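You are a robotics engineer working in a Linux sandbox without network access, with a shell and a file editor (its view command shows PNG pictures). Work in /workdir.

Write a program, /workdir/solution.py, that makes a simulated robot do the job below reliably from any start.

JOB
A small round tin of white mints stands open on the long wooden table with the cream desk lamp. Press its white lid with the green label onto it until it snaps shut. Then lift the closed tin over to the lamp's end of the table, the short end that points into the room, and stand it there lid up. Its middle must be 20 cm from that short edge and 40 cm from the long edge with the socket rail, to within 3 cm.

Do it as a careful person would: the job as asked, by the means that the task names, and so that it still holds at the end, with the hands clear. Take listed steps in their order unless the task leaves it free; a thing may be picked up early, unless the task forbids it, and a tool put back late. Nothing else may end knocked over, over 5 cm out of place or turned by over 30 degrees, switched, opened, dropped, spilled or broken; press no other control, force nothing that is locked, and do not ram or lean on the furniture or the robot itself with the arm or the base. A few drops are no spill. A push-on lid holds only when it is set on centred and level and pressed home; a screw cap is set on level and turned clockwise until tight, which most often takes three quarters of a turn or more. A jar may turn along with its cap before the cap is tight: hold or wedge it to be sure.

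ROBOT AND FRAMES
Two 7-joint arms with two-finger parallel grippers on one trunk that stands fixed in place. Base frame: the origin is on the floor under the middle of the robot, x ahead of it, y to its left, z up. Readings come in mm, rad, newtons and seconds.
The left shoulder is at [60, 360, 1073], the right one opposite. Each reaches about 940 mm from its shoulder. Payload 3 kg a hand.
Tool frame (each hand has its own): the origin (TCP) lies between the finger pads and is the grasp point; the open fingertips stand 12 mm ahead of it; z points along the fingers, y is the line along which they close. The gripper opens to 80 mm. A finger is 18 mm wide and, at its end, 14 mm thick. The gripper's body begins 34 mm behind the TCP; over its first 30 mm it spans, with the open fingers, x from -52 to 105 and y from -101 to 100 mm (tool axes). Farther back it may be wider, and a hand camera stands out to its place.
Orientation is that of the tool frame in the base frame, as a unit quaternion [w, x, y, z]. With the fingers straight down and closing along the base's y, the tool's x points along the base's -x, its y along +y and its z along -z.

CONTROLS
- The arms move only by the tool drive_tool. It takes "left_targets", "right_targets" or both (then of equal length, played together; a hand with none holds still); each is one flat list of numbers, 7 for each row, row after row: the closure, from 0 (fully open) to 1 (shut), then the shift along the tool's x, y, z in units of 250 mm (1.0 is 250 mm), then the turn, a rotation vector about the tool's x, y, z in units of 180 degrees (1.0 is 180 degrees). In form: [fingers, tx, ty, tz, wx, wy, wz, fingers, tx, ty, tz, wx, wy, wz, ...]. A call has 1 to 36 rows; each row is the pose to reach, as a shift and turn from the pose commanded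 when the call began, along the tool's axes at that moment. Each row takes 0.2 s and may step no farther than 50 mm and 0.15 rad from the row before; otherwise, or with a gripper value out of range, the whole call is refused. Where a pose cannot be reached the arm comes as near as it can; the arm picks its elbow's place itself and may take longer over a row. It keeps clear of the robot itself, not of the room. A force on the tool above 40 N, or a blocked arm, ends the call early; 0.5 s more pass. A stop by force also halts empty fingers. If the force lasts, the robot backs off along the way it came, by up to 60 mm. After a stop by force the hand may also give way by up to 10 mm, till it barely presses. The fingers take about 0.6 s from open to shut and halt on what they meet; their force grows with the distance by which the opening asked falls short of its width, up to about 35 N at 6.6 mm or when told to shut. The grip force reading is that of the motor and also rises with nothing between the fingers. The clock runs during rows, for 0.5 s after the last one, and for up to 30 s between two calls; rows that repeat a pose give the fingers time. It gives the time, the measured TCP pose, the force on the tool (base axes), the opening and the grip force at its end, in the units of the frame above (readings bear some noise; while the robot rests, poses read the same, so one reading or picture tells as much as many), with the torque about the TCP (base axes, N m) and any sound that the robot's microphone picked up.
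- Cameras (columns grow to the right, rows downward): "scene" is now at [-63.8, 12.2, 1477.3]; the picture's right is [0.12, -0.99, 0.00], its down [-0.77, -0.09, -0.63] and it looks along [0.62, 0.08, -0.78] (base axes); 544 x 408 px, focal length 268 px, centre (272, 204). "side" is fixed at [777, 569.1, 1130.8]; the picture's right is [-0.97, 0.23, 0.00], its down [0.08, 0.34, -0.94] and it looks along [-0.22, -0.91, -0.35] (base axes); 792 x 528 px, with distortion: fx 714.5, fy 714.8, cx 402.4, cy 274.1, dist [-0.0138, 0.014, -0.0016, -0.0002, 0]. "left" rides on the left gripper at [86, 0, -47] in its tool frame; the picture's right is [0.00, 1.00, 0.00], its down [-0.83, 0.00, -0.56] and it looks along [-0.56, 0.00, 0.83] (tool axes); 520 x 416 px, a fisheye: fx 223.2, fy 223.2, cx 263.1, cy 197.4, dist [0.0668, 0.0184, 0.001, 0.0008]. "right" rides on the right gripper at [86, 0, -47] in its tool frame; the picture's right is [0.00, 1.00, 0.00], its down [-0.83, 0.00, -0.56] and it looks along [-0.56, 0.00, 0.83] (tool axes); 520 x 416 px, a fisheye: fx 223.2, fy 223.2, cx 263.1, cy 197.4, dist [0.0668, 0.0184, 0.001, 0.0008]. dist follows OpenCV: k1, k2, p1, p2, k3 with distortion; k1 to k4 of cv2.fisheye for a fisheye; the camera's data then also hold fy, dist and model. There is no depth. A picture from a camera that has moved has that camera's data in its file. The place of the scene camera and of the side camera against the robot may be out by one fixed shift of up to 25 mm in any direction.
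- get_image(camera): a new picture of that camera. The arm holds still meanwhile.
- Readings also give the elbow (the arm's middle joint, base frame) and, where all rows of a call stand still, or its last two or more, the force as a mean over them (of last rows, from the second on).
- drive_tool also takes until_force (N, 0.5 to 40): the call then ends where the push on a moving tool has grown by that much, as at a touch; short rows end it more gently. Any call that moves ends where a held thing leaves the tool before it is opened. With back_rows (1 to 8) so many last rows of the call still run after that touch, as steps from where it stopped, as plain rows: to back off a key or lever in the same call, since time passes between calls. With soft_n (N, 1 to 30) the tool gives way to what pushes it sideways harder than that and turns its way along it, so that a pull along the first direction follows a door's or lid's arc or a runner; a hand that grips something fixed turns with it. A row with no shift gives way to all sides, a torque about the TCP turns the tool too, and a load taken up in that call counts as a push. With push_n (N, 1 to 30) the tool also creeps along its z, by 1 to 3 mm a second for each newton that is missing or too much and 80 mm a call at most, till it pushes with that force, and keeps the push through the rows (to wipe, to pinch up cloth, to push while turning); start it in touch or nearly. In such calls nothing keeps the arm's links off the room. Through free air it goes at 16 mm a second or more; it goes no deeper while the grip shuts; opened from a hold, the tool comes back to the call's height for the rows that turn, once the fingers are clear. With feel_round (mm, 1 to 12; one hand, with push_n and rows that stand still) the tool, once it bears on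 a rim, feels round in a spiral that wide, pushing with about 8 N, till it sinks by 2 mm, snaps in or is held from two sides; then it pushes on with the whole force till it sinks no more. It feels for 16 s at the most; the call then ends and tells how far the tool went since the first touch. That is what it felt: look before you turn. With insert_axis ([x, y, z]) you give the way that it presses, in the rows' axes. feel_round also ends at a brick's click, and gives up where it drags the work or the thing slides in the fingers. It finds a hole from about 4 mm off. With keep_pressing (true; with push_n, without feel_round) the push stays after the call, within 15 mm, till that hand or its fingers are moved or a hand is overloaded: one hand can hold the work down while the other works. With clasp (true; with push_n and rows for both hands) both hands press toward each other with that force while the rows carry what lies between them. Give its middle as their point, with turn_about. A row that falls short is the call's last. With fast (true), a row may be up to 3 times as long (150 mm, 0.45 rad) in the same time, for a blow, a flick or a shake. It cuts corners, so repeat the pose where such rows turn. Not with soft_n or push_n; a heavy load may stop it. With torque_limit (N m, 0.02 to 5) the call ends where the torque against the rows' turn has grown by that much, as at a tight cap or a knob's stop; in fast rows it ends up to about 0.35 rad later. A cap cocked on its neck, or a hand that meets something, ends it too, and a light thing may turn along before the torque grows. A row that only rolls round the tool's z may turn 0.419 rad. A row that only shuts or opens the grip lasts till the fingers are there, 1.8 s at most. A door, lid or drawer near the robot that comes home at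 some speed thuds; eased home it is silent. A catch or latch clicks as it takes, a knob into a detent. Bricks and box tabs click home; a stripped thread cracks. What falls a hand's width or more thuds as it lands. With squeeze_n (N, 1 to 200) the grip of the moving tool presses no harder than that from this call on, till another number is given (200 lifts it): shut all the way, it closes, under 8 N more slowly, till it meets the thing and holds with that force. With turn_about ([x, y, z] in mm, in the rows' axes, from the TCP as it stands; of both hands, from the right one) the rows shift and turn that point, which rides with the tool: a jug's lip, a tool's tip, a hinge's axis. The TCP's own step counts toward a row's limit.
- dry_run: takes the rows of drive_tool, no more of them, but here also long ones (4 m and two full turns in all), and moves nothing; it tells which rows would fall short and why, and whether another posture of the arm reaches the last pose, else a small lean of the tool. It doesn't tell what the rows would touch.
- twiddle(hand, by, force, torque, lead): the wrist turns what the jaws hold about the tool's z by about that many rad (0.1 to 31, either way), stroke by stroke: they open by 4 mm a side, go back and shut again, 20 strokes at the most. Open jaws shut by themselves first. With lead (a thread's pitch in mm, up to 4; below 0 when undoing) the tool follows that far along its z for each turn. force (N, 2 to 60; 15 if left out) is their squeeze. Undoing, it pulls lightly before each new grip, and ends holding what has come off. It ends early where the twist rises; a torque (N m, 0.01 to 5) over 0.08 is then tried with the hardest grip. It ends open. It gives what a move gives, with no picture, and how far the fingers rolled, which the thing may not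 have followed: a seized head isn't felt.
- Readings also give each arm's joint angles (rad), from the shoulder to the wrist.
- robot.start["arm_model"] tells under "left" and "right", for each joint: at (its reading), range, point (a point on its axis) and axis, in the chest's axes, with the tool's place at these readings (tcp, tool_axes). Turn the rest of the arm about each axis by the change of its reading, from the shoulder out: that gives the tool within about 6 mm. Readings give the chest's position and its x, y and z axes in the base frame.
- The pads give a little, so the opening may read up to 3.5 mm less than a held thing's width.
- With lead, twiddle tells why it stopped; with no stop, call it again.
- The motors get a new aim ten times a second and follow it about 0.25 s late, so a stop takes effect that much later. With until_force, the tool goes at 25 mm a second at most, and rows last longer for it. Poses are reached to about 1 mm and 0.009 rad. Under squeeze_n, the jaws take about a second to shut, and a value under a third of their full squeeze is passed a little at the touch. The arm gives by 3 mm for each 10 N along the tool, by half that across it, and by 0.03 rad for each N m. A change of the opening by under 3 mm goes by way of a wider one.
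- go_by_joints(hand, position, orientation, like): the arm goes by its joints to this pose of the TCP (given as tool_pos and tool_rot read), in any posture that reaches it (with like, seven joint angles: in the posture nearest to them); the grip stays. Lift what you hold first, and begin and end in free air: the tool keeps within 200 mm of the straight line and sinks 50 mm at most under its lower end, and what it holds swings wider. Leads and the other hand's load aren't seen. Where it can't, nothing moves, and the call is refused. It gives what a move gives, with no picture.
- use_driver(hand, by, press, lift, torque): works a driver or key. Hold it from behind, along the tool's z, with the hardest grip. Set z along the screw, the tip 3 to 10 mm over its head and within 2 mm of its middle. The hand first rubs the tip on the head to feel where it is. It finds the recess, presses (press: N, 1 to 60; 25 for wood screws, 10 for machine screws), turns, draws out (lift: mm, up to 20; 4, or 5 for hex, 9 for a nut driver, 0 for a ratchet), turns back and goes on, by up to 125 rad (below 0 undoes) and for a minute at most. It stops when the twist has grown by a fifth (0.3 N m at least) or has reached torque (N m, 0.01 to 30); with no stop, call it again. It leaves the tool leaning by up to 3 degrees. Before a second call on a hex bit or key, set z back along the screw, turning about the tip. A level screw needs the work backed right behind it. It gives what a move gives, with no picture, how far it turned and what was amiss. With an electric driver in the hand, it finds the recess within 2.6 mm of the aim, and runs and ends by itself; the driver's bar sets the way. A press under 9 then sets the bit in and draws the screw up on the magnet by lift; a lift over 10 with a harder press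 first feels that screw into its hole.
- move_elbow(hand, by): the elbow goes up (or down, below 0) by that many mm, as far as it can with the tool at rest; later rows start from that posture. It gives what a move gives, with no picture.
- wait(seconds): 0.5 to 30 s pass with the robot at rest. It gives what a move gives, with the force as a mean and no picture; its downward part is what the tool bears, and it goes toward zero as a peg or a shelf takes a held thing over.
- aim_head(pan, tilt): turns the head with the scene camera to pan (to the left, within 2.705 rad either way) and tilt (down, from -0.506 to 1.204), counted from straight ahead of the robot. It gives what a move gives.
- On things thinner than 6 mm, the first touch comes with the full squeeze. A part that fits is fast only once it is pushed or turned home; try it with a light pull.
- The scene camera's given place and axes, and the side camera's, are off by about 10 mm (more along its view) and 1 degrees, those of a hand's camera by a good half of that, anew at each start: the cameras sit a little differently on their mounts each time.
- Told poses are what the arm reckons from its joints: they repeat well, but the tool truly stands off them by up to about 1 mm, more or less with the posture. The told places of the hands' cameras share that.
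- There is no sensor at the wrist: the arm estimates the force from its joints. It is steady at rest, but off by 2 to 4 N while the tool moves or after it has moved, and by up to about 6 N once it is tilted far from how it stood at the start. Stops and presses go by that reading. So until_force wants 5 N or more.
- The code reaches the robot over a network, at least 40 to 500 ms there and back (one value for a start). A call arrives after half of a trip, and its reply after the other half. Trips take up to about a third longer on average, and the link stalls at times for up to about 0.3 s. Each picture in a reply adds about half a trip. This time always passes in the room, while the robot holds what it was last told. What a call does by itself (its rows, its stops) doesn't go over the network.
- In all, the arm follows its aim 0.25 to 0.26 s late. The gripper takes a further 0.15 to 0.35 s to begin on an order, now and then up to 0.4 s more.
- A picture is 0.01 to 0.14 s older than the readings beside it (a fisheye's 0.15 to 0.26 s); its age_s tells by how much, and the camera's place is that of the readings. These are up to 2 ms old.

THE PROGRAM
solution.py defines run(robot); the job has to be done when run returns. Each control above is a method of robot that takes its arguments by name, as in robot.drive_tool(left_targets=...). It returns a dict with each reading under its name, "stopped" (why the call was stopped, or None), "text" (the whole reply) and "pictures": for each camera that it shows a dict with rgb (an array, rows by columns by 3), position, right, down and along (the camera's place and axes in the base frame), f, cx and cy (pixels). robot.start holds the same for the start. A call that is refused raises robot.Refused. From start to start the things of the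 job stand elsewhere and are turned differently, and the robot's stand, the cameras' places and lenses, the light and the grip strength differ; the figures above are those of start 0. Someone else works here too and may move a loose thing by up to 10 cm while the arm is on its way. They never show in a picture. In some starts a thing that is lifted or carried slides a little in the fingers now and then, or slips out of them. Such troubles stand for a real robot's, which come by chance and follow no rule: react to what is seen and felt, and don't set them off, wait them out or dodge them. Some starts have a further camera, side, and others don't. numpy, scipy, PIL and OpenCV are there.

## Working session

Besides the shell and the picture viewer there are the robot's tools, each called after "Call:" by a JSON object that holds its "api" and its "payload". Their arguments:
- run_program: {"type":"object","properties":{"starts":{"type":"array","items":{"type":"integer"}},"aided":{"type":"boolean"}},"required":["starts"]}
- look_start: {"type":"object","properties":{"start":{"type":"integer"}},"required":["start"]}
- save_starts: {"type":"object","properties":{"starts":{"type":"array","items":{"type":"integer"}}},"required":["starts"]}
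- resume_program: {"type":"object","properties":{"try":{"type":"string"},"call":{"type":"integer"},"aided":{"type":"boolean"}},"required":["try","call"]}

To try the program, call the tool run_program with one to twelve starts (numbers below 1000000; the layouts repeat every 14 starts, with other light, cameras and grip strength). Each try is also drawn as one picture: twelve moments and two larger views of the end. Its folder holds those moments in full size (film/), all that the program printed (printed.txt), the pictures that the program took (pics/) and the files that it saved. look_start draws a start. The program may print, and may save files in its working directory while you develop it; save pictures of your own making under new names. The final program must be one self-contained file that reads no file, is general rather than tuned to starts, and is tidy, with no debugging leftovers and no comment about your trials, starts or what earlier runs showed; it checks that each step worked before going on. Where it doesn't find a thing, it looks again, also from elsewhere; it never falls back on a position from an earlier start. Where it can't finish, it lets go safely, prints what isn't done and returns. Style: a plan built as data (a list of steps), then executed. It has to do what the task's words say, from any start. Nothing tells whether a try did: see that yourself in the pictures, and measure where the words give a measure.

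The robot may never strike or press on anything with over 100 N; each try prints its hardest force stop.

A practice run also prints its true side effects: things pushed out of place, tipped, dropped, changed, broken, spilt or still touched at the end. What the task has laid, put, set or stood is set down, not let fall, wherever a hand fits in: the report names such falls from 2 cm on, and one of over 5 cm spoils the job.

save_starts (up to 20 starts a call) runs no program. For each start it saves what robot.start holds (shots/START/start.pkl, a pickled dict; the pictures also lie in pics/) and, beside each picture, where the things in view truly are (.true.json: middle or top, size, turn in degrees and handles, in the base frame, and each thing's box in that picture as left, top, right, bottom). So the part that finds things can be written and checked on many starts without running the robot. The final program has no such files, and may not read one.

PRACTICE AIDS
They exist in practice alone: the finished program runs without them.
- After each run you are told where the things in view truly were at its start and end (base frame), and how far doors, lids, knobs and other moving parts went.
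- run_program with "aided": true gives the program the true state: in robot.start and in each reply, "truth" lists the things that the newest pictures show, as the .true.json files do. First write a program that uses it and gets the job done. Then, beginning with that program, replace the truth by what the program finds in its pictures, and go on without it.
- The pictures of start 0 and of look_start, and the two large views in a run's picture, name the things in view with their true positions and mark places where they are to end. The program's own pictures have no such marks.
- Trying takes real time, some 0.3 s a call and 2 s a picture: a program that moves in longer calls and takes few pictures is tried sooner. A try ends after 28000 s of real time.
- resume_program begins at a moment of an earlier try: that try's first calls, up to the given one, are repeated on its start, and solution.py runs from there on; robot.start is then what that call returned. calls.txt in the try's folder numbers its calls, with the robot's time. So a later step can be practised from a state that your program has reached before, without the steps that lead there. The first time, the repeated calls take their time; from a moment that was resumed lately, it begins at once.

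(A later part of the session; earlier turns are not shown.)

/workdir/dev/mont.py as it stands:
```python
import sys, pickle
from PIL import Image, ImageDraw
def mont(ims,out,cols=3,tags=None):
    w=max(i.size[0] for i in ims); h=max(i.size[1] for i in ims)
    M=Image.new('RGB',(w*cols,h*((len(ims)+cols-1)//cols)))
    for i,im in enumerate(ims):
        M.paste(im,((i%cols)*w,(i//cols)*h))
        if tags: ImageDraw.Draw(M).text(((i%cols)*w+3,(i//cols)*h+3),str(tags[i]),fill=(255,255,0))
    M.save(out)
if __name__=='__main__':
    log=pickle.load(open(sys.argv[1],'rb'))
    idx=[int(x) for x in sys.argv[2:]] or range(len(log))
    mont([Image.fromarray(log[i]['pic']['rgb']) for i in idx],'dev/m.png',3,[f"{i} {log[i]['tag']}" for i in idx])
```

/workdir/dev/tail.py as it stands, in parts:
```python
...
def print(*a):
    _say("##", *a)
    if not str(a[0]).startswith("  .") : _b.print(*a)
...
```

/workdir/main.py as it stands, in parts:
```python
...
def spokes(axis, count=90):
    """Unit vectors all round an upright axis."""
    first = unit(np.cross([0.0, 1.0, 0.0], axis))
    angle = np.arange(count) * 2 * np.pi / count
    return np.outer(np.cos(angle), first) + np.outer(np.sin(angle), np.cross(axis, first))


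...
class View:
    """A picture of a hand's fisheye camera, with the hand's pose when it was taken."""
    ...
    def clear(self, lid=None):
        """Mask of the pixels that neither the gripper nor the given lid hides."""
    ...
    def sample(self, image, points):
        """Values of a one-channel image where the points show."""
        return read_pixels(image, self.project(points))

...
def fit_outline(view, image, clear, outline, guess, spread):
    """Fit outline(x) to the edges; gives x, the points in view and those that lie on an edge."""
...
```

View /workdir/runs/006_start1/film.png

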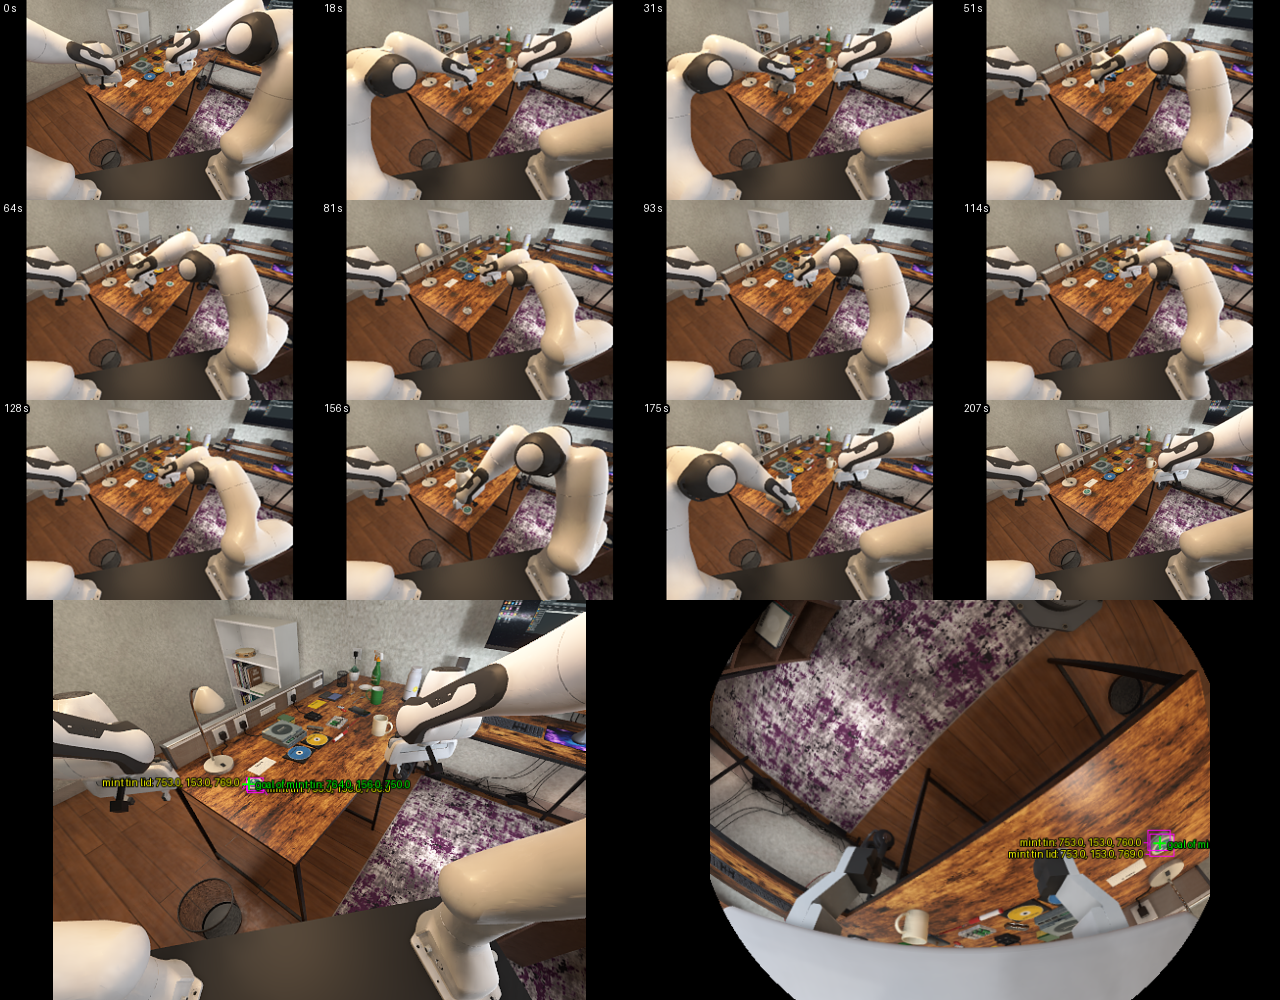

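Call:
{"api": "run_program", "payload": {"starts": [0,2,3,6,9,10,12], "aided": true}}

```text
start 0: the program ran to its end; ended at 221 s after 143 calls; force stops 0; side effects: none; picture: runs/007_start0/film.png
truly, at the start (base frame, mm): mint tin middle [672.0, -257.0, 760.0], turned 67.0 degrees; work wing top [1153.0, -233.0, 750.0], turned -135.0 degrees; mint middle [666.0, -273.0, 757.0], turned 67.0 degrees; mint middle [678.0, -242.0, 757.0], turned 67.0 degrees; mint middle [688.0, -262.0, 757.0], turned 67.0 degrees
truly, at the end (base frame, mm): mint tin middle [789.0, 116.0, 760.0], turned -1.0 degrees; work wing top [1153.0, -233.0, 750.0], turned -135.0 degrees
truly, parts that move: lamp switch turns from -12 (shut) to 12 (open) degrees: -12 at the start, -12 to -12 on the way, -12 at the end; disc player play key slides from 0 (shut) to 2 (open) mm: -0 at the start, -0 to -0 on the way, -0 at the end; disc player next key slides from 0 (shut) to 2 (open) mm: -0 at the start, -0 to -0 on the way, -0 at the end; disc player stop key slides from 0 (shut) to 2 (open) mm: -0 at the start, -0 to -0 on the way, -0 at the end; disc player lid turns from 0 (shut) to 100 (open) degrees: -0 at the start, -0 to -0 on the way, -0 at the end
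find the table
calibrate the left camera
measure where the tin is to stand
goal [789.5 113.7], table 786 wide
calibrate the right camera
find the tin and its lid
lid [ 854.8 -287.1  751.9], tin [ 672.1 -256.7  751.3]
press the lid onto the tin till it snaps
stand the closed tin at the lamp's end
take the hands clear
done: the closed tin stands 2 mm from its place
true goal [799. 121.]
time 221.2 pics 38

start 2: the program ran to its end; ended at 349 s after 267 calls; force stops 0; side effects: none; picture: runs/007_start2/film.png
truly, at the start (base frame, mm): mint tin middle [576.0, 37.0, 760.0], turned 21.0 degrees; work wing top [1082.0, -233.0, 750.0], turned -135.0 degrees; mint middle [569.0, 53.0, 757.0], turned 20.0 degrees; mint middle [592.0, 43.0, 757.0], turned 20.0 degrees; mint middle [560.0, 30.0, 757.0], turned 20.0 degrees; mint middle [583.0, 21.0, 757.0], turned 20.0 degrees; desk lamp middle [870.0, 262.0, 946.0], turned -45.0 degrees; session card middle [863.0, 85.0, 751.0], turned -43.0 degrees; lamp switch middle [873.0, 265.0, 774.0], turned to -12.0 degrees (shut -12.0, open 12.0); mint tin lid middle [778.0, -283.0, 753.0], turned -135.0 degrees
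truly, at the end (base frame, mm): mint tin middle [508.0, -51.0, 760.0], turned 11.0 degrees; work wing top [1082.0, -233.0, 750.0], turned -135.0 degrees; mint tin lid middle [508.0, -51.0, 769.0], turned -152.0 degrees; mint middle [493.0, -53.0, 757.0], turned 11.0 degrees; mint middle [505.0, -32.0, 757.0], turned 11.0 degrees; desk lamp middle [870.0, 262.0, 946.0], turned -45.0 degrees
truly, parts that move: lamp switch turns from -12 (shut) to 12 (open) degrees: -12 at the start, -12 to -12 on the way, -12 at the end; disc player play key slides from 0 (shut) to 2 (open) mm: -0 at the start, -0 to -0 on the way, -0 at the end; disc player next key slides from 0 (shut) to 2 (open) mm: -0 at the start, -0 to -0 on the way, -0 at the end; disc player stop key slides from 0 (shut) to 2 (open) mm: -0 at the start, -0 to -0 on the way, -0 at the end
find the table
calibrate the left camera
measure where the tin is to stand
goal [722.4 116.1], table 788 wide
calibrate the right camera
find the tin and its lid
lid [ 784.9 -286.8  749.6], tin [574.7  37.6 752.4]
press the lid onto the tin till it snaps
stand the closed tin at the lamp's end
  setback: the lid is no longer in the fingers
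stand the closed tin at the lamp's end
  setback: the lid is no longer in the fingers
stand the closed tin at the lamp's end
  setback: the lid is no longer in the fingers
stand the closed tin at the lamp's end
  setback: the lid is no longer in the fingers
stand the closed tin at the lamp's end
  setback: the lid is no longer in the fingers
stand the closed tin at the lamp's end
  setback: the lid is no longer in the fingers
stand the closed tin at the lamp's end
  setback: the lid is no longer in the fingers
stand the closed tin at the lamp's end
  setback: the lid is no longer in the fingers
not done: stand the closed tin at the lamp's end; take the hands clear
true goal [728. 121.]
time 348.8 pics 70

start 3: the program ran to its end; ended at 163 s after 107 calls; force stops 0; side effects: none; picture: runs/007_start3/film.png
truly, at the start (base frame, mm): mint tin middle [670.0, -83.0, 760.0], turned -59.0 degrees; work wing top [1153.0, -163.0, 750.0], turned -135.0 degrees; mint middle [657.0, -93.0, 757.0], turned -59.0 degrees; mint middle [679.0, -98.0, 757.0], turned -59.0 degrees; mint middle [661.0, -69.0, 757.0], turned -59.0 degrees; mint middle [685.0, -74.0, 757.0], turned -59.0 degrees; mint tin lid middle [849.0, -212.0, 753.0], turned -135.0 degrees
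truly, at the end (base frame, mm): mint tin middle [789.0, 187.0, 760.0], turned -56.0 degrees; work wing top [1153.0, -163.0, 750.0], turned -135.0 degrees; mint middle [779.0, 201.0, 757.0], turned -57.0 degrees; mint tin lid middle [789.0, 187.0, 769.0], turned -126.0 degrees; mint middle [776.0, 177.0, 757.0], turned -57.0 degrees
truly, parts that move: lamp switch turns from -12 (shut) to 12 (open) degrees: -12 at the start, -12 to -12 on the way, -12 at the end; disc player play key slides from 0 (shut) to 2 (open) mm: -0 at the start, -0 to -0 on the way, -0 at the end; disc player next key slides from 0 (shut) to 2 (open) mm: -0 at the start, -0 to -0 on the way, -0 at the end; disc player stop key slides from 0 (shut) to 2 (open) mm: -0 at the start, -0 to -0 on the way, -0 at the end; disc player lid turns from 0 (shut) to 100 (open) degrees: -0 at the start, -0 to -0 on the way, -0 at the end
find the table
calibrate the left camera
measure where the tin is to stand
goal [788.2 186.5], table 784 wide
calibrate the right camera
find the tin and its lid
lid [ 853.5 -216.   752.8], tin [670.5 -83.6 751.5]
press the lid onto the tin till it snaps
stand the closed tin at the lamp's end
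take the hands clear
done: the closed tin stands 3 mm from its place
true goal [799. 191.]
time 162.4 pics 28

start 6: the program ran to its end; ended at 172 s after 113 calls; force stops 0; side effects: none; picture: runs/007_start6/film.png
truly, at the start (base frame, mm): mint tin middle [553.0, -138.0, 760.0], turned -37.0 degrees; work wing top [1117.0, -198.0, 750.0], turned -135.0 degrees; mint middle [544.0, -153.0, 757.0], turned -37.0 degrees; mint middle [567.0, -149.0, 757.0], turned -37.0 degrees; mint middle [539.0, -129.0, 757.0], turned -37.0 degrees; mint middle [563.0, -125.0, 757.0], turned -37.0 degrees; mint tin lid middle [813.0, -247.0, 753.0], turned -135.0 degrees
truly, at the end (base frame, mm): mint tin middle [753.0, 151.0, 760.0], turned -29.0 degrees; work wing top [1117.0, -198.0, 750.0], turned -135.0 degrees; mint middle [737.0, 158.0, 757.0], turned -31.0 degrees; mint tin lid middle [753.0, 151.0, 769.0], turned -111.0 degrees; mint middle [746.0, 135.0, 757.0], turned -29.0 degrees
truly, parts that move: lamp switch turns from -12 (shut) to 12 (open) degrees: -12 at the start, -12 to -12 on the way, -12 at the end; disc player play key slides from 0 (shut) to 2 (open) mm: -0 at the start, -0 to -0 on the way, -0 at the end; disc player next key slides from 0 (shut) to 2 (open) mm: -0 at the start, -0 to -0 on the way, -0 at the end; disc player stop key slides from 0 (shut) to 2 (open) mm: -0 at the start, -0 to -0 on the way, -0 at the end; disc player lid turns from 0 (shut) to 100 (open) degrees: -0 at the start, -0 to -0 on the way, -0 at the end
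find the table
calibrate the left camera
measure where the tin is to stand
goal [753.2 150.6], table 788 wide
calibrate the right camera
find the tin and its lid
lid [ 825.8 -252.7  749.9], tin [ 553.7 -137.2  752.2]
press the lid onto the tin till it snaps
stand the closed tin at the lamp's end
take the hands clear
done: the closed tin stands 2 mm from its place
true goal [763. 156.]
time 171.5 pics 30

start 9: the program ran to its end; ended at 212 s after 124 calls; force stops 0; side effects: none; picture: runs/007_start9/film.png
truly, at the start (base frame, mm): mint tin middle [788.0, 57.0, 760.0], turned 54.0 degrees; work wing top [1117.0, -198.0, 750.0], turned -135.0 degrees; mint tin lid middle [813.0, -247.0, 753.0], turned -135.0 degrees; mint middle [779.0, 43.0, 757.0], turned 54.0 degrees; mint middle [774.0, 67.0, 757.0], turned 54.0 degrees; mint middle [803.0, 49.0, 757.0], turned 54.0 degrees; mint middle [798.0, 71.0, 757.0], turned 54.0 degrees; disc tray middle [969.0, -71.0, 755.0], turned -36.0 degrees; music disc middle [969.0, -71.0, 757.0], turned -36.0 degrees; desk lamp middle [905.0, 297.0, 946.0], turned -45.0 degrees; session card middle [898.0, 120.0, 751.0], turned -43.0 degrees
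truly, at the end (base frame, mm): mint tin middle [754.0, 152.0, 760.0], turned 61.0 degrees; work wing top [1117.0, -198.0, 750.0], turned -135.0 degrees; mint middle [739.0, 161.0, 757.0], turned 60.0 degrees; mint tin lid middle [754.0, 152.0, 769.0], turned -119.0 degrees; mint middle [761.0, 168.0, 757.0], turned 60.0 degrees; mint middle [746.0, 138.0, 757.0], turned 61.0 degrees
truly, parts that move: lamp switch turns from -12 (shut) to 12 (open) degrees: -12 at the start, -12 to -12 on the way, -12 at the end; disc player play key slides from 0 (shut) to 2 (open) mm: -0 at the start, -0 to -0 on the way, -0 at the end; disc player next key slides from 0 (shut) to 2 (open) mm: -0 at the start, -0 to -0 on the way, -0 at the end; disc player stop key slides from 0 (shut) to 2 (open) mm: -0 at the start, -0 to -0 on the way, -0 at the end; disc player lid turns from 0 (shut) to 100 (open) degrees: -0 at the start, -0 to -0 on the way, -0 at the end
find the table
calibrate the left camera
measure where the tin is to stand
goal [755.9 151.3], table 787 wide
calibrate the right camera
find the tin and its lid
lid [ 819.7 -250.2  752.7], tin [788.5  57.6 754.1]
press the lid onto the tin till it snaps
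  setback: the thing slipped out of the fingers
press the lid onto the tin till it snaps
stand the closed tin at the lamp's end
take the hands clear
done: the closed tin stands 1 mm from its place
true goal [763. 156.]
time 212.2 pics 32

start 10: the program ran to its end; ended at 430 s after 289 calls; force stops 0; side effects: none; picture: runs/007_start10/film.png
truly, at the start (base frame, mm): mint tin middle [745.0, -49.0, 760.0], turned 156.0 degrees; work wing top [1082.0, -162.0, 750.0], turned -135.0 degrees; mint middle [729.0, -42.0, 757.0], turned 156.0 degrees; mint middle [750.0, -33.0, 757.0], turned 156.0 degrees; mint tin lid middle [778.0, -212.0, 753.0], turned -135.0 degrees; mint middle [738.0, -64.0, 757.0], turned 156.0 degrees; mint middle [760.0, -55.0, 757.0], turned 156.0 degrees; session card middle [863.0, 156.0, 751.0], turned -43.0 degrees; desk lamp middle [870.0, 333.0, 946.0], turned -45.0 degrees; lamp switch middle [873.0, 336.0, 774.0], turned to -12.0 degrees (shut -12.0, open 12.0)
truly, at the end (base frame, mm): mint tin middle [631.0, -60.0, 760.0], turned 92.0 degrees; work wing top [1082.0, -162.0, 750.0], turned -135.0 degrees; mint middle [634.0, -77.0, 757.0], turned 92.0 degrees; desk lamp middle [870.0, 333.0, 946.0], turned -45.0 degrees; mint tin lid middle [631.0, -60.0, 769.0], turned -158.0 degrees; mint middle [617.0, -61.0, 757.0], turned 91.0 degrees; mint middle [646.0, -57.0, 757.0], turned 94.0 degrees
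truly, parts that move: lamp switch turns from -12 (shut) to 12 (open) degrees: -12 at the start, -12 to -12 on the way, -12 at the end; disc player play key slides from 0 (shut) to 2 (open) mm: -0 at the start, -0 to -0 on the way, -0 at the end; disc player next key slides from 0 (shut) to 2 (open) mm: -0 at the start, -0 to -0 on the way, -0 at the end; disc player stop key slides from 0 (shut) to 2 (open) mm: -0 at the start, -0 to -0 on the way, -0 at the end
find the table
calibrate the left camera
measure where the tin is to stand
goal [716.3 184.2], table 784 wide
calibrate the right camera
find the tin and its lid
lid [ 784.6 -215.8  752. ], tin [745.2 -48.6 752.3]
press the lid onto the tin till it snaps
stand the closed tin at the lamp's end
  setback: the lid came off without the tin
press the lid onto the tin till it snaps
  setback: the tin is not where it was
press the lid onto the tin till it snaps
  setback: the tin is not where it was
press the lid onto the tin till it snaps
  setback: the tin is not where it was
press the lid onto the tin till it snaps
  setback: the tin is not where it was
press the lid onto the tin till it snaps
  setback: neither hand reaches that far
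press the lid onto the tin till it snaps
  setback: neither hand reaches that far
press the lid onto the tin till it snaps
  setback: neither hand reaches that far
press the lid onto the tin till it snaps
  setback: neither hand reaches that far
not done: press the lid onto the tin till it snaps; stand the closed tin at the lamp's end; take the hands clear
true goal [728. 192.]
time 429.7 pics 73

start 12: the program ran to its end; ended at 376 s after 285 calls; force stops 0; side effects: none; picture: runs/007_start12/film.png
truly, at the start (base frame, mm): mint tin middle [819.0, 27.0, 760.0], turned -150.0 degrees; work wing top [1117.0, -198.0, 750.0], turned -135.0 degrees; mint tin lid middle [813.0, -247.0, 753.0], turned -135.0 degrees; mint middle [809.0, 41.0, 757.0], turned -150.0 degrees; mint middle [804.0, 19.0, 757.0], turned -150.0 degrees; desk lamp middle [905.0, 297.0, 946.0], turned -45.0 degrees; mint middle [833.0, 36.0, 757.0], turned -150.0 degrees; mint middle [828.0, 13.0, 757.0], turned -150.0 degrees; session card middle [898.0, 120.0, 751.0], turned -43.0 degrees; lamp switch middle [908.0, 300.0, 774.0], turned to -12.0 degrees (shut -12.0, open 12.0)
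truly, at the end (base frame, mm): mint tin middle [819.0, 27.0, 760.0], turned -150.0 degrees; work wing top [1117.0, -198.0, 750.0], turned -135.0 degrees; mint tin lid middle [584.0, -71.0, 753.0], turned -120.0 degrees
truly, parts that move: lamp switch turns from -12 (shut) to 12 (open) degrees: -12 at the start, -12 to -12 on the way, -12 at the end; disc player play key slides from 0 (shut) to 2 (open) mm: -0 at the start, -0 to -0 on the way, -0 at the end; disc player next key slides from 0 (shut) to 2 (open) mm: -0 at the start, -0 to -0 on the way, -0 at the end; disc player stop key slides from 0 (shut) to 2 (open) mm: -0 at the start, -0 to -0 on the way, -0 at the end
find the table
calibrate the left camera
measure where the tin is to stand
goal [755.4 152.4], table 787 wide
calibrate the right camera
find the tin and its lid
lid [ 819.1 -252.2  751.8], tin [815.9  26.5 755. ]
press the lid onto the tin till it snaps
  setback: the lid is no longer in the fingers
press the lid onto the tin till it snaps
  setback: the lid is no longer in the fingers
press the lid onto the tin till it snaps
  setback: the lid is no longer in the fingers
press the lid onto the tin till it snaps
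  setback: the lid is no longer in the fingers
press the lid onto the tin till it snaps
  setback: the lid is no longer in the fingers
press the lid onto the tin till it snaps
  setback: the lid is no longer in the fingers
press the lid onto the tin till it snaps
  setback: the lid is no longer in the fingers
press the lid onto the tin till it snaps
  setback: the lid is no longer in the fingers
not done: press the lid onto the tin till it snaps; stand the closed tin at the lamp's end; take the hands clear
true goal [763. 156.]
time 375.9 pics 70
```

```bash
cd /workdir; for s in 2 10 12; do echo == $s; grep -E "pic |##|mount" runs/007_start$s/debug.txt | sed 's/np.float64//g' | cut -c1-200 | head -42 | tail -n +5; done
```

```text
== 2
  38.7 ## goal [722.4 116.1], table 788 wide
  38.7 ## calibrate the right camera
  64.0    mount [0.28 0.03 0.28] [ 0.3  4.3 -8.2] z 749.86 1.4s
  64.0 ## find the tin and its lid
  68.7    pic 13 (0.2s) lid ([784.9, -286.8, 749.6], (0.1)) ([778.0, -283.0, 753.0], [750.0, 757.0], 0) | tin [574.7, 37.6, 752.4] ([576.0, 37.0, 760.0], [750.0, 769.0], 0)
  68.7 ## lid [ 784.9 -286.8  749.6], tin [574.7  37.6 752.4]
  68.7 ## press the lid onto the tin till it snaps
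  73.9    pic 14 (0.3s) lid ([778.6, -280.5, 754.5], (0.2)) ([778.0, -283.0, 753.0], [750.0, 757.0], 0) | tin None ([576.0, 37.0, 760.0], [750.0, 769.0], 0)
  76.4    pic 15 (0.2s) lid ([778.5, -280.7, 755.7], (0.1)) ([778.0, -283.0, 753.0], [750.0, 757.0], 0) | tin None ([576.0, 37.0, 760.0], [750.0, 769.0], 0)
  87.2    pic 16 (0.3s) lid ([778.2, -279.4, 795.6], (0.1)) ([777.0, -282.0, 793.0], [790.0, 797.0], 0) | tin None ([576.0, 37.0, 760.0], [750.0, 769.0], 0)
  93.8    pic 17 (0.2s) lid ([573.9, 37.6, 795.5], (0.2)) ([573.0, 36.0, 793.0], [789.0, 797.0], 0) | tin [574.5, 38.3, 752.3] ([576.0, 37.0, 760.0], [750.0, 769.0], 0)
  93.8 ##   .lid [-0.6 -0.7 43.2] from the tin, tilted 0.2
  96.1    pic 18 (0.2s) lid ([574.1, 38.3, 787.8], (0.2)) ([574.0, 37.0, 785.0], [782.0, 789.0], 0) | tin [574.1, 38.1, 752.6] ([576.0, 37.0, 760.0], [750.0, 769.0], 0)
  96.1 ##   .lid [ 0.   0.2 35.2] from the tin, tilted 0.2
 100.9 ##   .touch -2.5
 101.9    pic 19 (0.2s) lid ([574.7, 38.3, 772.7], (0.5)) ([574.0, 37.0, 770.0], [766.0, 774.0], 1) | tin None ([574.0, 37.0, 760.0], [750.0, 770.0], 0)
 101.9 ##   .seated [ 0.6  0.2 20.1] tilted 0.5
 104.6 ##   .press 20.0: -4.0 snap
 108.6    pic 20 (0.3s) lid ([574.7, 37.8, 770.5], (0.1)) ([574.0, 36.0, 769.0], [766.0, 773.0], 0) | tin None ([574.0, 36.0, 760.0], [750.0, 769.0], 0)
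 108.6 ## stand the closed tin at the lamp's end
 119.6    pic 21 (0.2s) lid ([576.2, 34.9, 772.3], (0.0)) ([574.0, 36.0, 769.0], [766.0, 773.0], 0) | tin None ([574.0, 36.0, 760.0], [750.0, 769.0], 0)
 122.0    pic 22 (0.2s) lid ([575.7, 35.0, 773.4], (0.1)) ([574.0, 36.0, 769.0], [766.0, 773.0], 0) | tin None ([574.0, 36.0, 760.0], [750.0, 769.0], 0)
 130.5    pic 23 (0.2s) lid None ([574.0, 36.0, 808.0], [804.0, 811.0], 0) | tin None ([574.0, 36.0, 798.0], [788.0, 808.0], 0)
 130.5 ##   setback: the lid is no longer in the fingers
 132.8    pic 24 (0.3s) lid None ([574.0, 36.0, 808.0], [804.0, 811.0], 0) | tin None ([574.0, 36.0, 798.0], [788.0, 808.0], 0)
 135.2    pic 25 (0.3s) lid None ([574.0, 36.0, 808.0], [804.0, 811.0], 0) | tin None ([574.0, 36.0, 798.0], [788.0, 808.0], 0)
 144.6    pic 26 (0.2s) lid ([575.4, 34.4, 771.5], (0.2)) ([573.0, 36.0, 769.0], [766.0, 773.0], 0) | tin None ([573.0, 36.0, 760.0], [750.0, 769.0], 0)
 144.6 ## stand the closed tin at the lamp's end
 147.1    pic 27 (0.2s) lid ([575.5, 34.4, 772.4], (0.2)) ([573.0, 36.0, 769.0], [766.0, 773.0], 0) | tin None ([573.0, 36.0, 760.0], [750.0, 769.0], 0)
 149.6    pic 28 (0.2s) lid ([575.4, 34.7, 773.1], (0.1)) ([573.0, 36.0, 769.0], [766.0, 773.0], 0) | tin None ([573.0, 36.0, 760.0], [750.0, 769.0], 0)
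 157.8    pic 29 (0.3s) lid None ([573.0, 36.0, 808.0], [805.0, 812.0], 0) | tin None ([573.0, 36.0, 799.0], [789.0, 809.0], 0)
 157.8 ##   setback: the lid is no longer in the fingers
 160.2    pic 30 (0.2s) lid None ([573.0, 36.0, 808.0], [805.0, 812.0], 0) | tin None ([573.0, 36.0, 799.0], [789.0, 809.0], 0)
 162.5    pic 31 (0.3s) lid None ([573.0, 36.0, 808.0], [805.0, 812.0], 0) | tin None ([573.0, 36.0, 799.0], [789.0, 809.0], 0)
 172.0    pic 32 (0.2s) lid ([575.4, 34.4, 771.8], (0.2)) ([573.0, 36.0, 769.0], [766.0, 773.0], 0) | tin None ([573.0, 36.0, 760.0], [750.0, 769.0], 0)
 172.0 ## stand the closed tin at the lamp's end
 174.5    pic 33 (0.2s) lid ([575.3, 34.5, 772.3], (0.1)) ([573.0, 36.0, 769.0], [766.0, 773.0], 0) | tin None ([573.0, 36.0, 760.0], [750.0, 769.0], 0)
 177.0    pic 34 (0.2s) lid ([575.2, 34.6, 773.1], (0.1)) ([573.0, 36.0, 769.0], [766.0, 773.0], 0) | tin None ([573.0, 36.0, 760.0], [750.0, 769.0], 0)
== 10
  43.5 ## goal [716.3 184.2], table 784 wide
  43.5 ## calibrate the right camera
  73.4    mount [-0.28  0.32 -0.54] [ 2.5 -3.  -2.5] z 750.58 1.8s
  73.4 ## find the tin and its lid
  79.4    pic 13 (0.3s) lid ([784.6, -215.8, 752.0], (0.2)) ([778.0, -212.0, 753.0], [750.0, 757.0], 0) | tin [745.2, -48.6, 752.3] ([745.0, -49.0, 760.0], [750.0, 769.0], 0)
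  79.4 ## lid [ 784.6 -215.8  752. ], tin [745.2 -48.6 752.3]
  79.4 ## press the lid onto the tin till it snaps
  85.6    pic 14 (0.2s) lid ([780.2, -211.6, 755.8], (0.1)) ([778.0, -212.0, 753.0], [750.0, 757.0], 0) | tin [745.5, -48.9, 752.0] ([745.0, -49.0, 760.0], [750.0, 769.0], 0)
  88.7    pic 15 (0.1s) lid ([780.1, -211.5, 756.7], (0.0)) ([778.0, -212.0, 753.0], [750.0, 757.0], 0) | tin [742.8, -52.8, 753.9] ([745.0, -49.0, 760.0], [750.0, 769.0], 0)
 101.4    pic 16 (0.1s) lid ([780.3, -211.9, 795.6], (0.1)) ([778.0, -212.0, 792.0], [789.0, 796.0], 0) | tin [745.4, -49.4, 752.7] ([745.0, -49.0, 760.0], [750.0, 769.0], 0)
 106.1    pic 17 (0.1s) lid ([743.2, -53.9, 795.6], (0.3)) ([741.0, -55.0, 792.0], [788.0, 796.0], 0) | tin [745.4, -48.7, 753.0] ([745.0, -49.0, 760.0], [750.0, 769.0], 0)
 106.1 ##   .lid [-2.2 -5.1 42.6] from the tin, tilted 0.3
 109.0    pic 18 (0.1s) lid ([745.0, -49.1, 788.9], (0.3)) ([743.0, -50.0, 786.0], [782.0, 789.0], 0) | tin [745.3, -49.0, 753.1] ([745.0, -49.0, 760.0], [750.0, 769.0], 0)
 109.0 ##   .lid [-0.3 -0.1 35.8] from the tin, tilted 0.3
 114.4 ##   .touch -2.4
 115.7    pic 19 (0.2s) lid ([745.1, -48.8, 773.9], (0.5)) ([743.0, -50.0, 770.0], [767.0, 774.0], 0) | tin None ([744.0, -50.0, 760.0], [750.0, 770.0], 0)
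 115.7 ##   .seated [-0.3  0.2 20.8] tilted 0.5
 119.3 ##   .press 20.0: -6.6 snap
 123.7    pic 20 (0.2s) lid ([745.7, -49.3, 771.8], (0.0)) ([744.0, -50.0, 769.0], [766.0, 773.0], 0) | tin None ([744.0, -50.0, 760.0], [750.0, 769.0], 0)
 123.7 ## stand the closed tin at the lamp's end
 136.9    pic 21 (0.2s) lid ([744.0, -51.7, 771.6], (0.1)) ([744.0, -50.0, 769.0], [766.0, 773.0], 0) | tin None ([744.0, -50.0, 760.0], [750.0, 769.0], 0)
 140.0    pic 22 (0.2s) lid ([743.9, -51.7, 772.3], (0.0)) ([744.0, -50.0, 769.0], [766.0, 773.0], 0) | tin None ([744.0, -50.0, 760.0], [750.0, 769.0], 0)
 149.6    pic 23 (0.2s) lid ([743.7, -52.6, 811.6], (0.1)) ([744.0, -51.0, 808.0], [805.0, 812.0], 0) | tin [646.4, -327.9, 753.5] ([744.0, -51.0, 799.0], [789.0, 809.0], 0)
 149.6 ##   setback: the lid came off without the tin
 152.6    pic 24 (0.1s) lid ([743.7, -52.6, 811.6], (0.1)) ([744.0, -51.0, 808.0], [805.0, 812.0], 0) | tin [645.6, -310.7, 759.1] ([744.0, -51.0, 799.0], [789.0, 809.0], 0)
 156.4    pic 25 (0.2s) lid ([654.7, -73.6, 811.6], (0.1)) ([655.0, -72.0, 808.0], [804.0, 812.0], 0) | tin None ([655.0, -72.0, 799.0], [789.0, 809.0], 0)
 164.9    pic 26 (0.3s) lid ([654.7, -73.5, 803.4], (0.1)) ([655.0, -72.0, 800.0], [796.0, 804.0], 0) | tin None ([655.0, -72.0, 790.0], [781.0, 800.0], 0)
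 169.3    pic 27 (0.3s) lid ([713.2, 47.1, 803.6], (0.0)) ([713.0, 48.0, 800.0], [796.0, 804.0], 0) | tin None ([713.0, 48.0, 791.0], [781.0, 800.0], 0)
 180.8    pic 28 (0.3s) lid ([712.4, 47.2, 771.1], (0.1)) ([713.0, 49.0, 769.0], [766.0, 773.0], 0) | tin None ([713.0, 49.0, 760.0], [750.0, 769.0], 0)
 180.8 ## press the lid onto the tin till it snaps
 184.1    pic 29 (0.3s) lid ([712.6, 47.1, 771.6], (0.1)) ([713.0, 49.0, 769.0], [766.0, 773.0], 0) | tin None ([713.0, 49.0, 760.0], [750.0, 769.0], 0)
 187.3    pic 30 (0.2s) lid ([712.4, 47.2, 772.3], (0.1)) ([713.0, 49.0, 769.0], [766.0, 773.0], 0) | tin None ([713.0, 49.0, 760.0], [750.0, 769.0], 0)
 195.9    pic 31 (0.2s) lid ([711.9, 45.8, 795.8], (0.0)) ([712.0, 47.0, 792.0], [789.0, 796.0], 0) | tin None ([712.0, 47.0, 783.0], [773.0, 793.0], 0)
 198.9    pic 32 (0.3s) lid ([711.6, 48.0, 795.3], (0.0)) ([712.0, 49.0, 792.0], [788.0, 795.0], 0) | tin None ([712.0, 49.0, 783.0], [773.0, 792.0], 0)
 198.9 ##   setback: the tin is not where it was
 201.9    pic 33 (0.2s) lid ([711.5, 48.1, 797.6], (0.0)) ([712.0, 49.0, 794.0], [791.0, 798.0], 0) | tin None ([712.0, 49.0, 785.0], [775.0, 795.0], 0)
 206.1    pic 34 (0.2s) lid ([665.7, -50.0, 797.3], (0.1)) ([666.0, -49.0, 794.0], [790.0, 797.0], 0) | tin None ([666.0, -49.0, 785.0], [775.0, 794.0], 0)
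 213.3    pic 35 (0.2s) lid ([665.4, -49.6, 798.5], (0.1)) ([666.0, -48.0, 795.0], [791.0, 799.0], 0) | tin None ([666.0, -48.0, 786.0], [776.0, 795.0], 0)
== 12
  38.6 ## goal [755.4 152.4], table 787 wide
  38.6 ## calibrate the right camera
  64.8    mount [ 0.2   0.11 -0.41] [ 3.2  5.6 10.9] z 751.5 1.3s
  64.8 ## find the tin and its lid
  69.4    pic 13 (0.2s) lid ([819.1, -252.2, 751.8], (0.2)) ([813.0, -247.0, 753.0], [750.0, 757.0], 0) | tin [815.9, 26.5, 755.0] ([819.0, 27.0, 760.0], [750.0, 769.0], 0)
  69.4 ## lid [ 819.1 -252.2  751.8], tin [815.9  26.5 755. ]
  69.4 ## press the lid onto the tin till it snaps
  74.8    pic 14 (0.1s) lid ([813.6, -246.9, 756.7], (0.0)) ([813.0, -247.0, 753.0], [750.0, 757.0], 0) | tin [813.0, 16.5, 757.2] ([819.0, 27.0, 760.0], [750.0, 769.0], 0)
  77.2    pic 15 (0.2s) lid ([813.5, -246.9, 757.6], (0.1)) ([813.0, -247.0, 753.0], [750.0, 757.0], 0) | tin None ([819.0, 27.0, 760.0], [750.0, 769.0], 0)
  88.5    pic 16 (0.2s) lid ([813.5, -246.5, 797.1], (0.0)) ([813.0, -247.0, 792.0], [789.0, 796.0], 0) | tin None ([819.0, 27.0, 760.0], [750.0, 769.0], 0)
  93.2    pic 17 (0.2s) lid ([677.1, -85.7, 796.9], (0.1)) ([677.0, -86.0, 792.0], [789.0, 796.0], 0) | tin [823.3, 30.4, 749.8] ([819.0, 27.0, 760.0], [750.0, 769.0], 0)
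 105.1    pic 18 (0.2s) lid ([677.6, -85.4, 757.1], (0.1)) ([677.0, -86.0, 753.0], [750.0, 757.0], 0) | tin [818.7, 27.5, 752.0] ([819.0, 27.0, 760.0], [750.0, 769.0], 0)
 116.8    pic 19 (0.2s) lid ([679.1, -86.7, 756.2], (0.1)) ([677.0, -86.0, 753.0], [750.0, 757.0], 0) | tin [816.4, 26.7, 753.3] ([819.0, 27.0, 760.0], [750.0, 769.0], 0)
 119.3    pic 20 (0.2s) lid ([678.7, -86.4, 757.3], (0.1)) ([677.0, -86.0, 753.0], [750.0, 757.0], 0) | tin [808.2, 26.2, 755.0] ([819.0, 27.0, 760.0], [750.0, 769.0], 0)
 121.7    pic 21 (0.2s) lid ([678.7, -86.5, 757.4], (0.1)) ([677.0, -86.0, 753.0], [750.0, 757.0], 0) | tin [810.1, 26.2, 754.8] ([819.0, 27.0, 760.0], [750.0, 769.0], 0)
 124.0    pic 22 (0.2s) lid ([678.8, -86.5, 757.3], (0.1)) ([677.0, -86.0, 753.0], [750.0, 757.0], 0) | tin [808.2, 26.0, 755.1] ([819.0, 27.0, 760.0], [750.0, 769.0], 0)
 135.1    pic 23 (0.2s) lid None ([678.0, -85.0, 792.0], [788.0, 795.0], 0) | tin [813.9, 26.6, 754.1] ([819.0, 27.0, 760.0], [750.0, 769.0], 0)
 135.1 ##   setback: the lid is no longer in the fingers
 137.5    pic 24 (0.3s) lid None ([678.0, -85.0, 792.0], [788.0, 795.0], 0) | tin [814.3, 26.7, 754.2] ([819.0, 27.0, 760.0], [750.0, 769.0], 0)
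 139.9    pic 25 (0.2s) lid None ([678.0, -85.0, 792.0], [788.0, 795.0], 0) | tin [813.2, 26.6, 754.4] ([819.0, 27.0, 760.0], [750.0, 769.0], 0)
 149.6    pic 26 (0.2s) lid ([679.1, -88.8, 755.2], (0.2)) ([677.0, -88.0, 753.0], [750.0, 757.0], 0) | tin [816.8, 27.0, 753.9] ([819.0, 27.0, 760.0], [750.0, 769.0], 0)
 149.6 ## press the lid onto the tin till it snaps
 152.1    pic 27 (0.1s) lid ([679.0, -88.7, 756.6], (0.2)) ([677.0, -88.0, 753.0], [750.0, 757.0], 0) | tin [816.9, 26.8, 753.4] ([819.0, 27.0, 760.0], [750.0, 769.0], 0)
 154.6    pic 28 (0.1s) lid ([678.7, -88.3, 757.3], (0.2)) ([677.0, -88.0, 753.0], [750.0, 757.0], 0) | tin [806.4, 26.2, 755.4] ([819.0, 27.0, 760.0], [750.0, 769.0], 0)
 165.6    pic 29 (0.3s) lid None ([678.0, -88.0, 792.0], [788.0, 796.0], 0) | tin [814.9, 26.6, 753.9] ([819.0, 27.0, 760.0], [750.0, 769.0], 0)
 165.6 ##   setback: the lid is no longer in the fingers
 168.1    pic 30 (0.2s) lid None ([678.0, -88.0, 792.0], [789.0, 796.0], 0) | tin [814.4, 26.5, 754.0] ([819.0, 27.0, 760.0], [750.0, 769.0], 0)
 170.5    pic 31 (0.3s) lid None ([678.0, -88.0, 792.0], [789.0, 796.0], 0) | tin [814.9, 26.6, 753.8] ([819.0, 27.0, 760.0], [750.0, 769.0], 0)
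 180.4    pic 32 (0.2s) lid ([679.7, -88.0, 755.4], (0.2)) ([678.0, -87.0, 753.0], [750.0, 757.0], 0) | tin [816.6, 26.9, 754.2] ([819.0, 27.0, 760.0], [750.0, 769.0], 0)
 180.4 ## press the lid onto the tin till it snaps
 182.9    pic 33 (0.1s) lid ([679.7, -87.8, 756.5], (0.2)) ([678.0, -87.0, 753.0], [750.0, 757.0], 0) | tin [816.4, 27.0, 753.6] ([819.0, 27.0, 760.0], [750.0, 769.0], 0)
 185.4    pic 34 (0.1s) lid ([679.5, -87.9, 757.4], (0.1)) ([678.0, -87.0, 753.0], [750.0, 757.0], 0) | tin [808.0, 26.0, 755.2] ([819.0, 27.0, 760.0], [750.0, 769.0], 0)
 196.8    pic 35 (0.4s) lid None ([678.0, -87.0, 792.0], [788.0, 796.0], 0) | tin None ([819.0, 27.0, 760.0], [750.0, 769.0], 0)
 196.8 ##   setback: the lid is no longer in the fingers
 199.4    pic 36 (0.3s) lid ([679.6, -87.4, 796.1], (0.1)) ([678.0, -87.0, 792.0], [788.0, 796.0], 0) | tin None ([819.0, 27.0, 760.0], [750.0, 769.0], 0)
 202.8    pic 37 (0.3s) lid None ([581.0, -73.0, 792.0], [788.0, 796.0], 0) | tin [811.0, 27.3, 754.9] ([819.0, 27.0, 760.0], [750.0, 769.0], 0)
 205.2    pic 38 (0.3s) lid None ([581.0, -73.0, 792.0], [788.0, 796.0], 0) | tin [811.9, 27.4, 754.9] ([819.0, 27.0, 760.0], [750.0, 769.0], 0)
 215.1    pic 39 (0.3s) lid ([582.3, -73.7, 755.5], (0.1)) ([580.0, -73.0, 753.0], [750.0, 757.0], 0) | tin [814.2, 27.0, 755.4] ([819.0, 27.0, 760.0], [750.0, 769.0], 0)
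```

```bash
cd /workdir; cat > dev/data.py <<'EOF'
import sys, pickle, glob, numpy as np
sys.path.insert(0,'/workdir'); sys.path.insert(0,'/workdir/dev')
import main as M
from mont import mont
from PIL import Image
_C={}
def load(run):
    if run not in _C:
        L=pickle.load(open(f'/workdir/runs/{run}/log.pkl','rb'))
        fin={}
        for e in L: fin[e['cam']]=(e['mount'],e['z'])
        for e in L: e['fmount'],e['fz']=fin[e['cam']]
        _C[run]=L
    return _C[run]
def view(e): return M.View(e['pic'],e['tcp'],e['axes'],e['opening'],e['fmount'])
def runs(pat='0[0-9][0-9]_start*',first=6):
    return [p.split('/')[-2] for p in sorted(glob.glob(f'/workdir/runs/{pat}/log.pkl')) if int(p.split('/')[-2][:3])>=first]
def show(items,out='/workdir/dev/m.png',cols=3):
    mont([Image.fromarray(load(r)[i]['pic']['rgb']) for r,i in items],out,cols,[f'{r} {i}' for r,i in items])
EOF
python3 -c "
import sys; sys.path.insert(0,'dev')
from data import *
show([('006_start1',30),('007_start2',23),('007_start10',23),('007_start12',23),('007_start12',20),('007_start10',18)])"
```

```text
(no output)
```

View /workdir/dev/m.png

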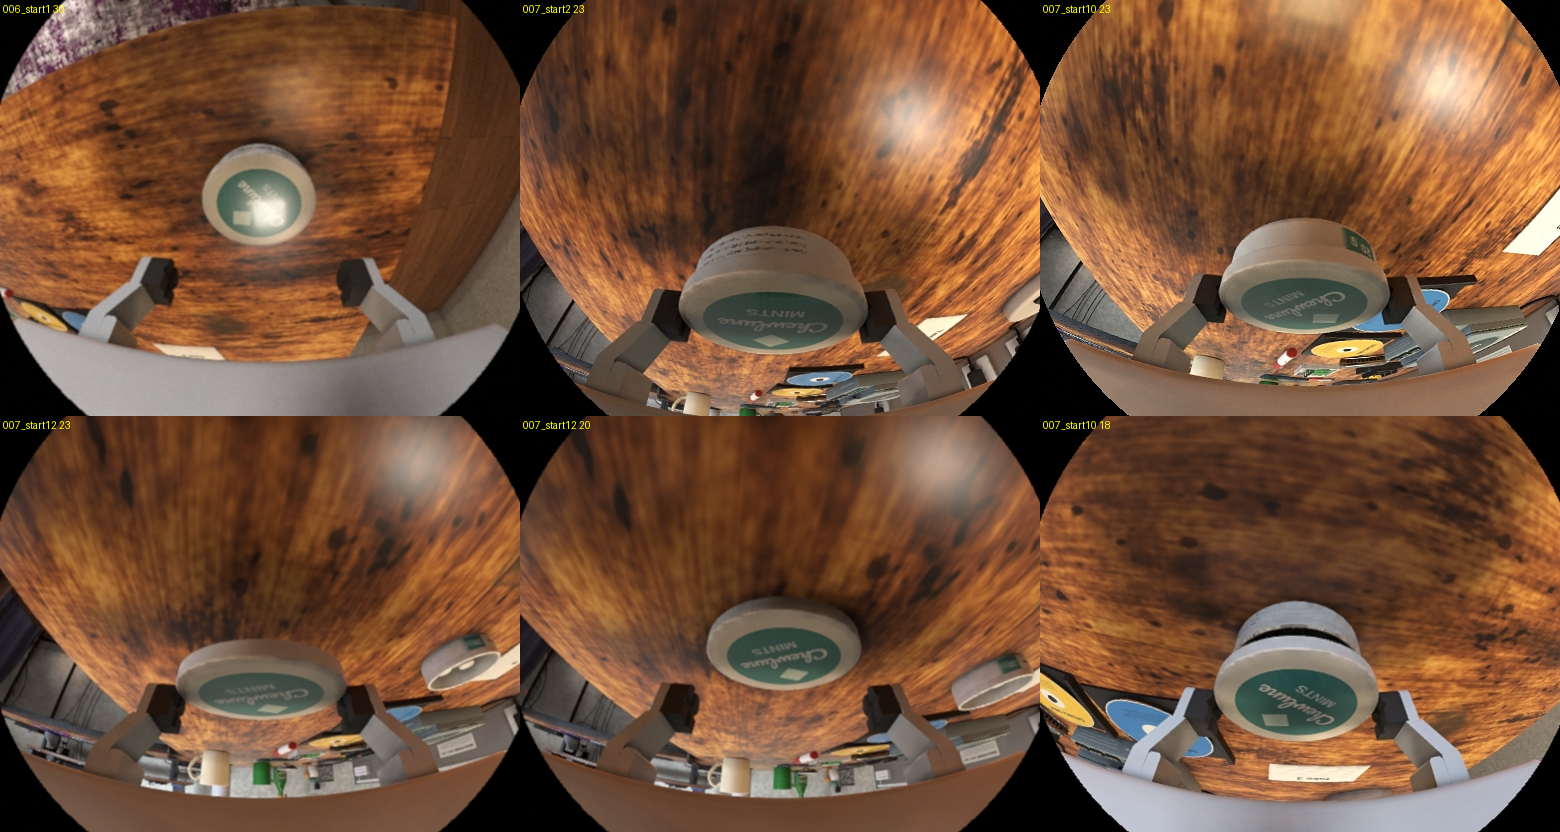

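```bash
cd /workdir; cat > dev/e1.py <<'EOF'
from data import *
import cv2
for r,i in [('006_start1',30),('007_start2',23),('007_start12',23),('007_start12',20),('007_start10',18),('007_start10',13),('007_start9',25),('007_start0',16)]:
    e=load(r)[i]; v=view(e); t=e['truth']['mint tin lid']; top=np.array(t['centre'][:2]+[t['foot_top_z'][1]],float)
    sp=M.spokes(M.UP)
    out=[]
    for rad in (24,31):
        px=np.array([v.sample(v.rgb[...,c],top+rad*sp) for c in range(3)]).T
        out.append(np.percentile(px,[20,50,80],axis=0).round().astype(int).tolist())
    print(r,i,*out)
    red, green, blue = cv2.split(cv2.GaussianBlur(v.rgb, (0, 0), 0.7))
    x,seen,good=M.fit_outline(v,-v.rgb[...,0],v.clear(),M.label_outline,np.r_[top,0,0],np.array([10,10,10,.2,.2]))
    print('   ',x.round(2),top,seen,good)
EOF
cd dev; python3 e1.py
```

```text
006_start1 30 [[74, 97, 82], [98, 113, 96], [132, 142, 126]] [[165, 144, 115], [170, 148, 119], [190, 168, 140]]
    [516.82  -2.25 771.94   0.    -0.  ] [515.  -2. 773.] 90 90
007_start2 23 [[55, 64, 55], [66, 73, 65], [85, 90, 77]] [[92, 84, 71], [100, 96, 81], [112, 108, 89]]
    [575.65  34.79 812.05  -0.     0.  ] [574.  36. 811.] 61 61
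007_start12 23 [[65, 75, 68], [84, 92, 80], [100, 108, 96]] [[107, 96, 82], [116, 104, 87], [126, 125, 107]]
    [679.35 -85.5  796.12   0.    -0.  ] [678. -85. 795.] 90 90
007_start12 20 [[46, 65, 56], [52, 73, 64], [70, 97, 83]] [[120, 105, 85], [129, 113, 93], [166, 151, 126]]
    [678.72 -86.38 757.27   0.    -0.  ] [677. -86. 757.] 90 90
007_start10 18 [[43, 75, 68], [56, 84, 73], [62, 91, 80]] [[144, 131, 111], [154, 140, 121], [172, 159, 135]]
    [ 7.4501e+02 -4.9080e+01  7.8888e+02  0.0000e+00 -1.0000e-02] [743. -50. 789.] 90 90
007_start10 13 [[86, 138, 118], [94, 140, 120], [101, 143, 122]] [[236, 224, 196], [237, 225, 197], [239, 228, 201]]
    [ 784.5  -215.72  752.08   -0.      0.  ] [ 778. -212.  757.] 90 90
007_start9 25 [[42, 68, 57], [57, 94, 78], [64, 104, 85]] [[131, 114, 93], [185, 161, 131], [200, 174, 143]]
    [789.52  56.6  770.05   0.    -0.  ] [788.  58. 773.] 90 90
007_start0 16 [[46, 74, 65], [49, 80, 69], [59, 93, 80]] [[125, 111, 93], [148, 136, 115], [152, 144, 123]]
    [ 849.82 -280.47  795.64   -0.     -0.  ] [ 849. -282.  795.] 90 90
```

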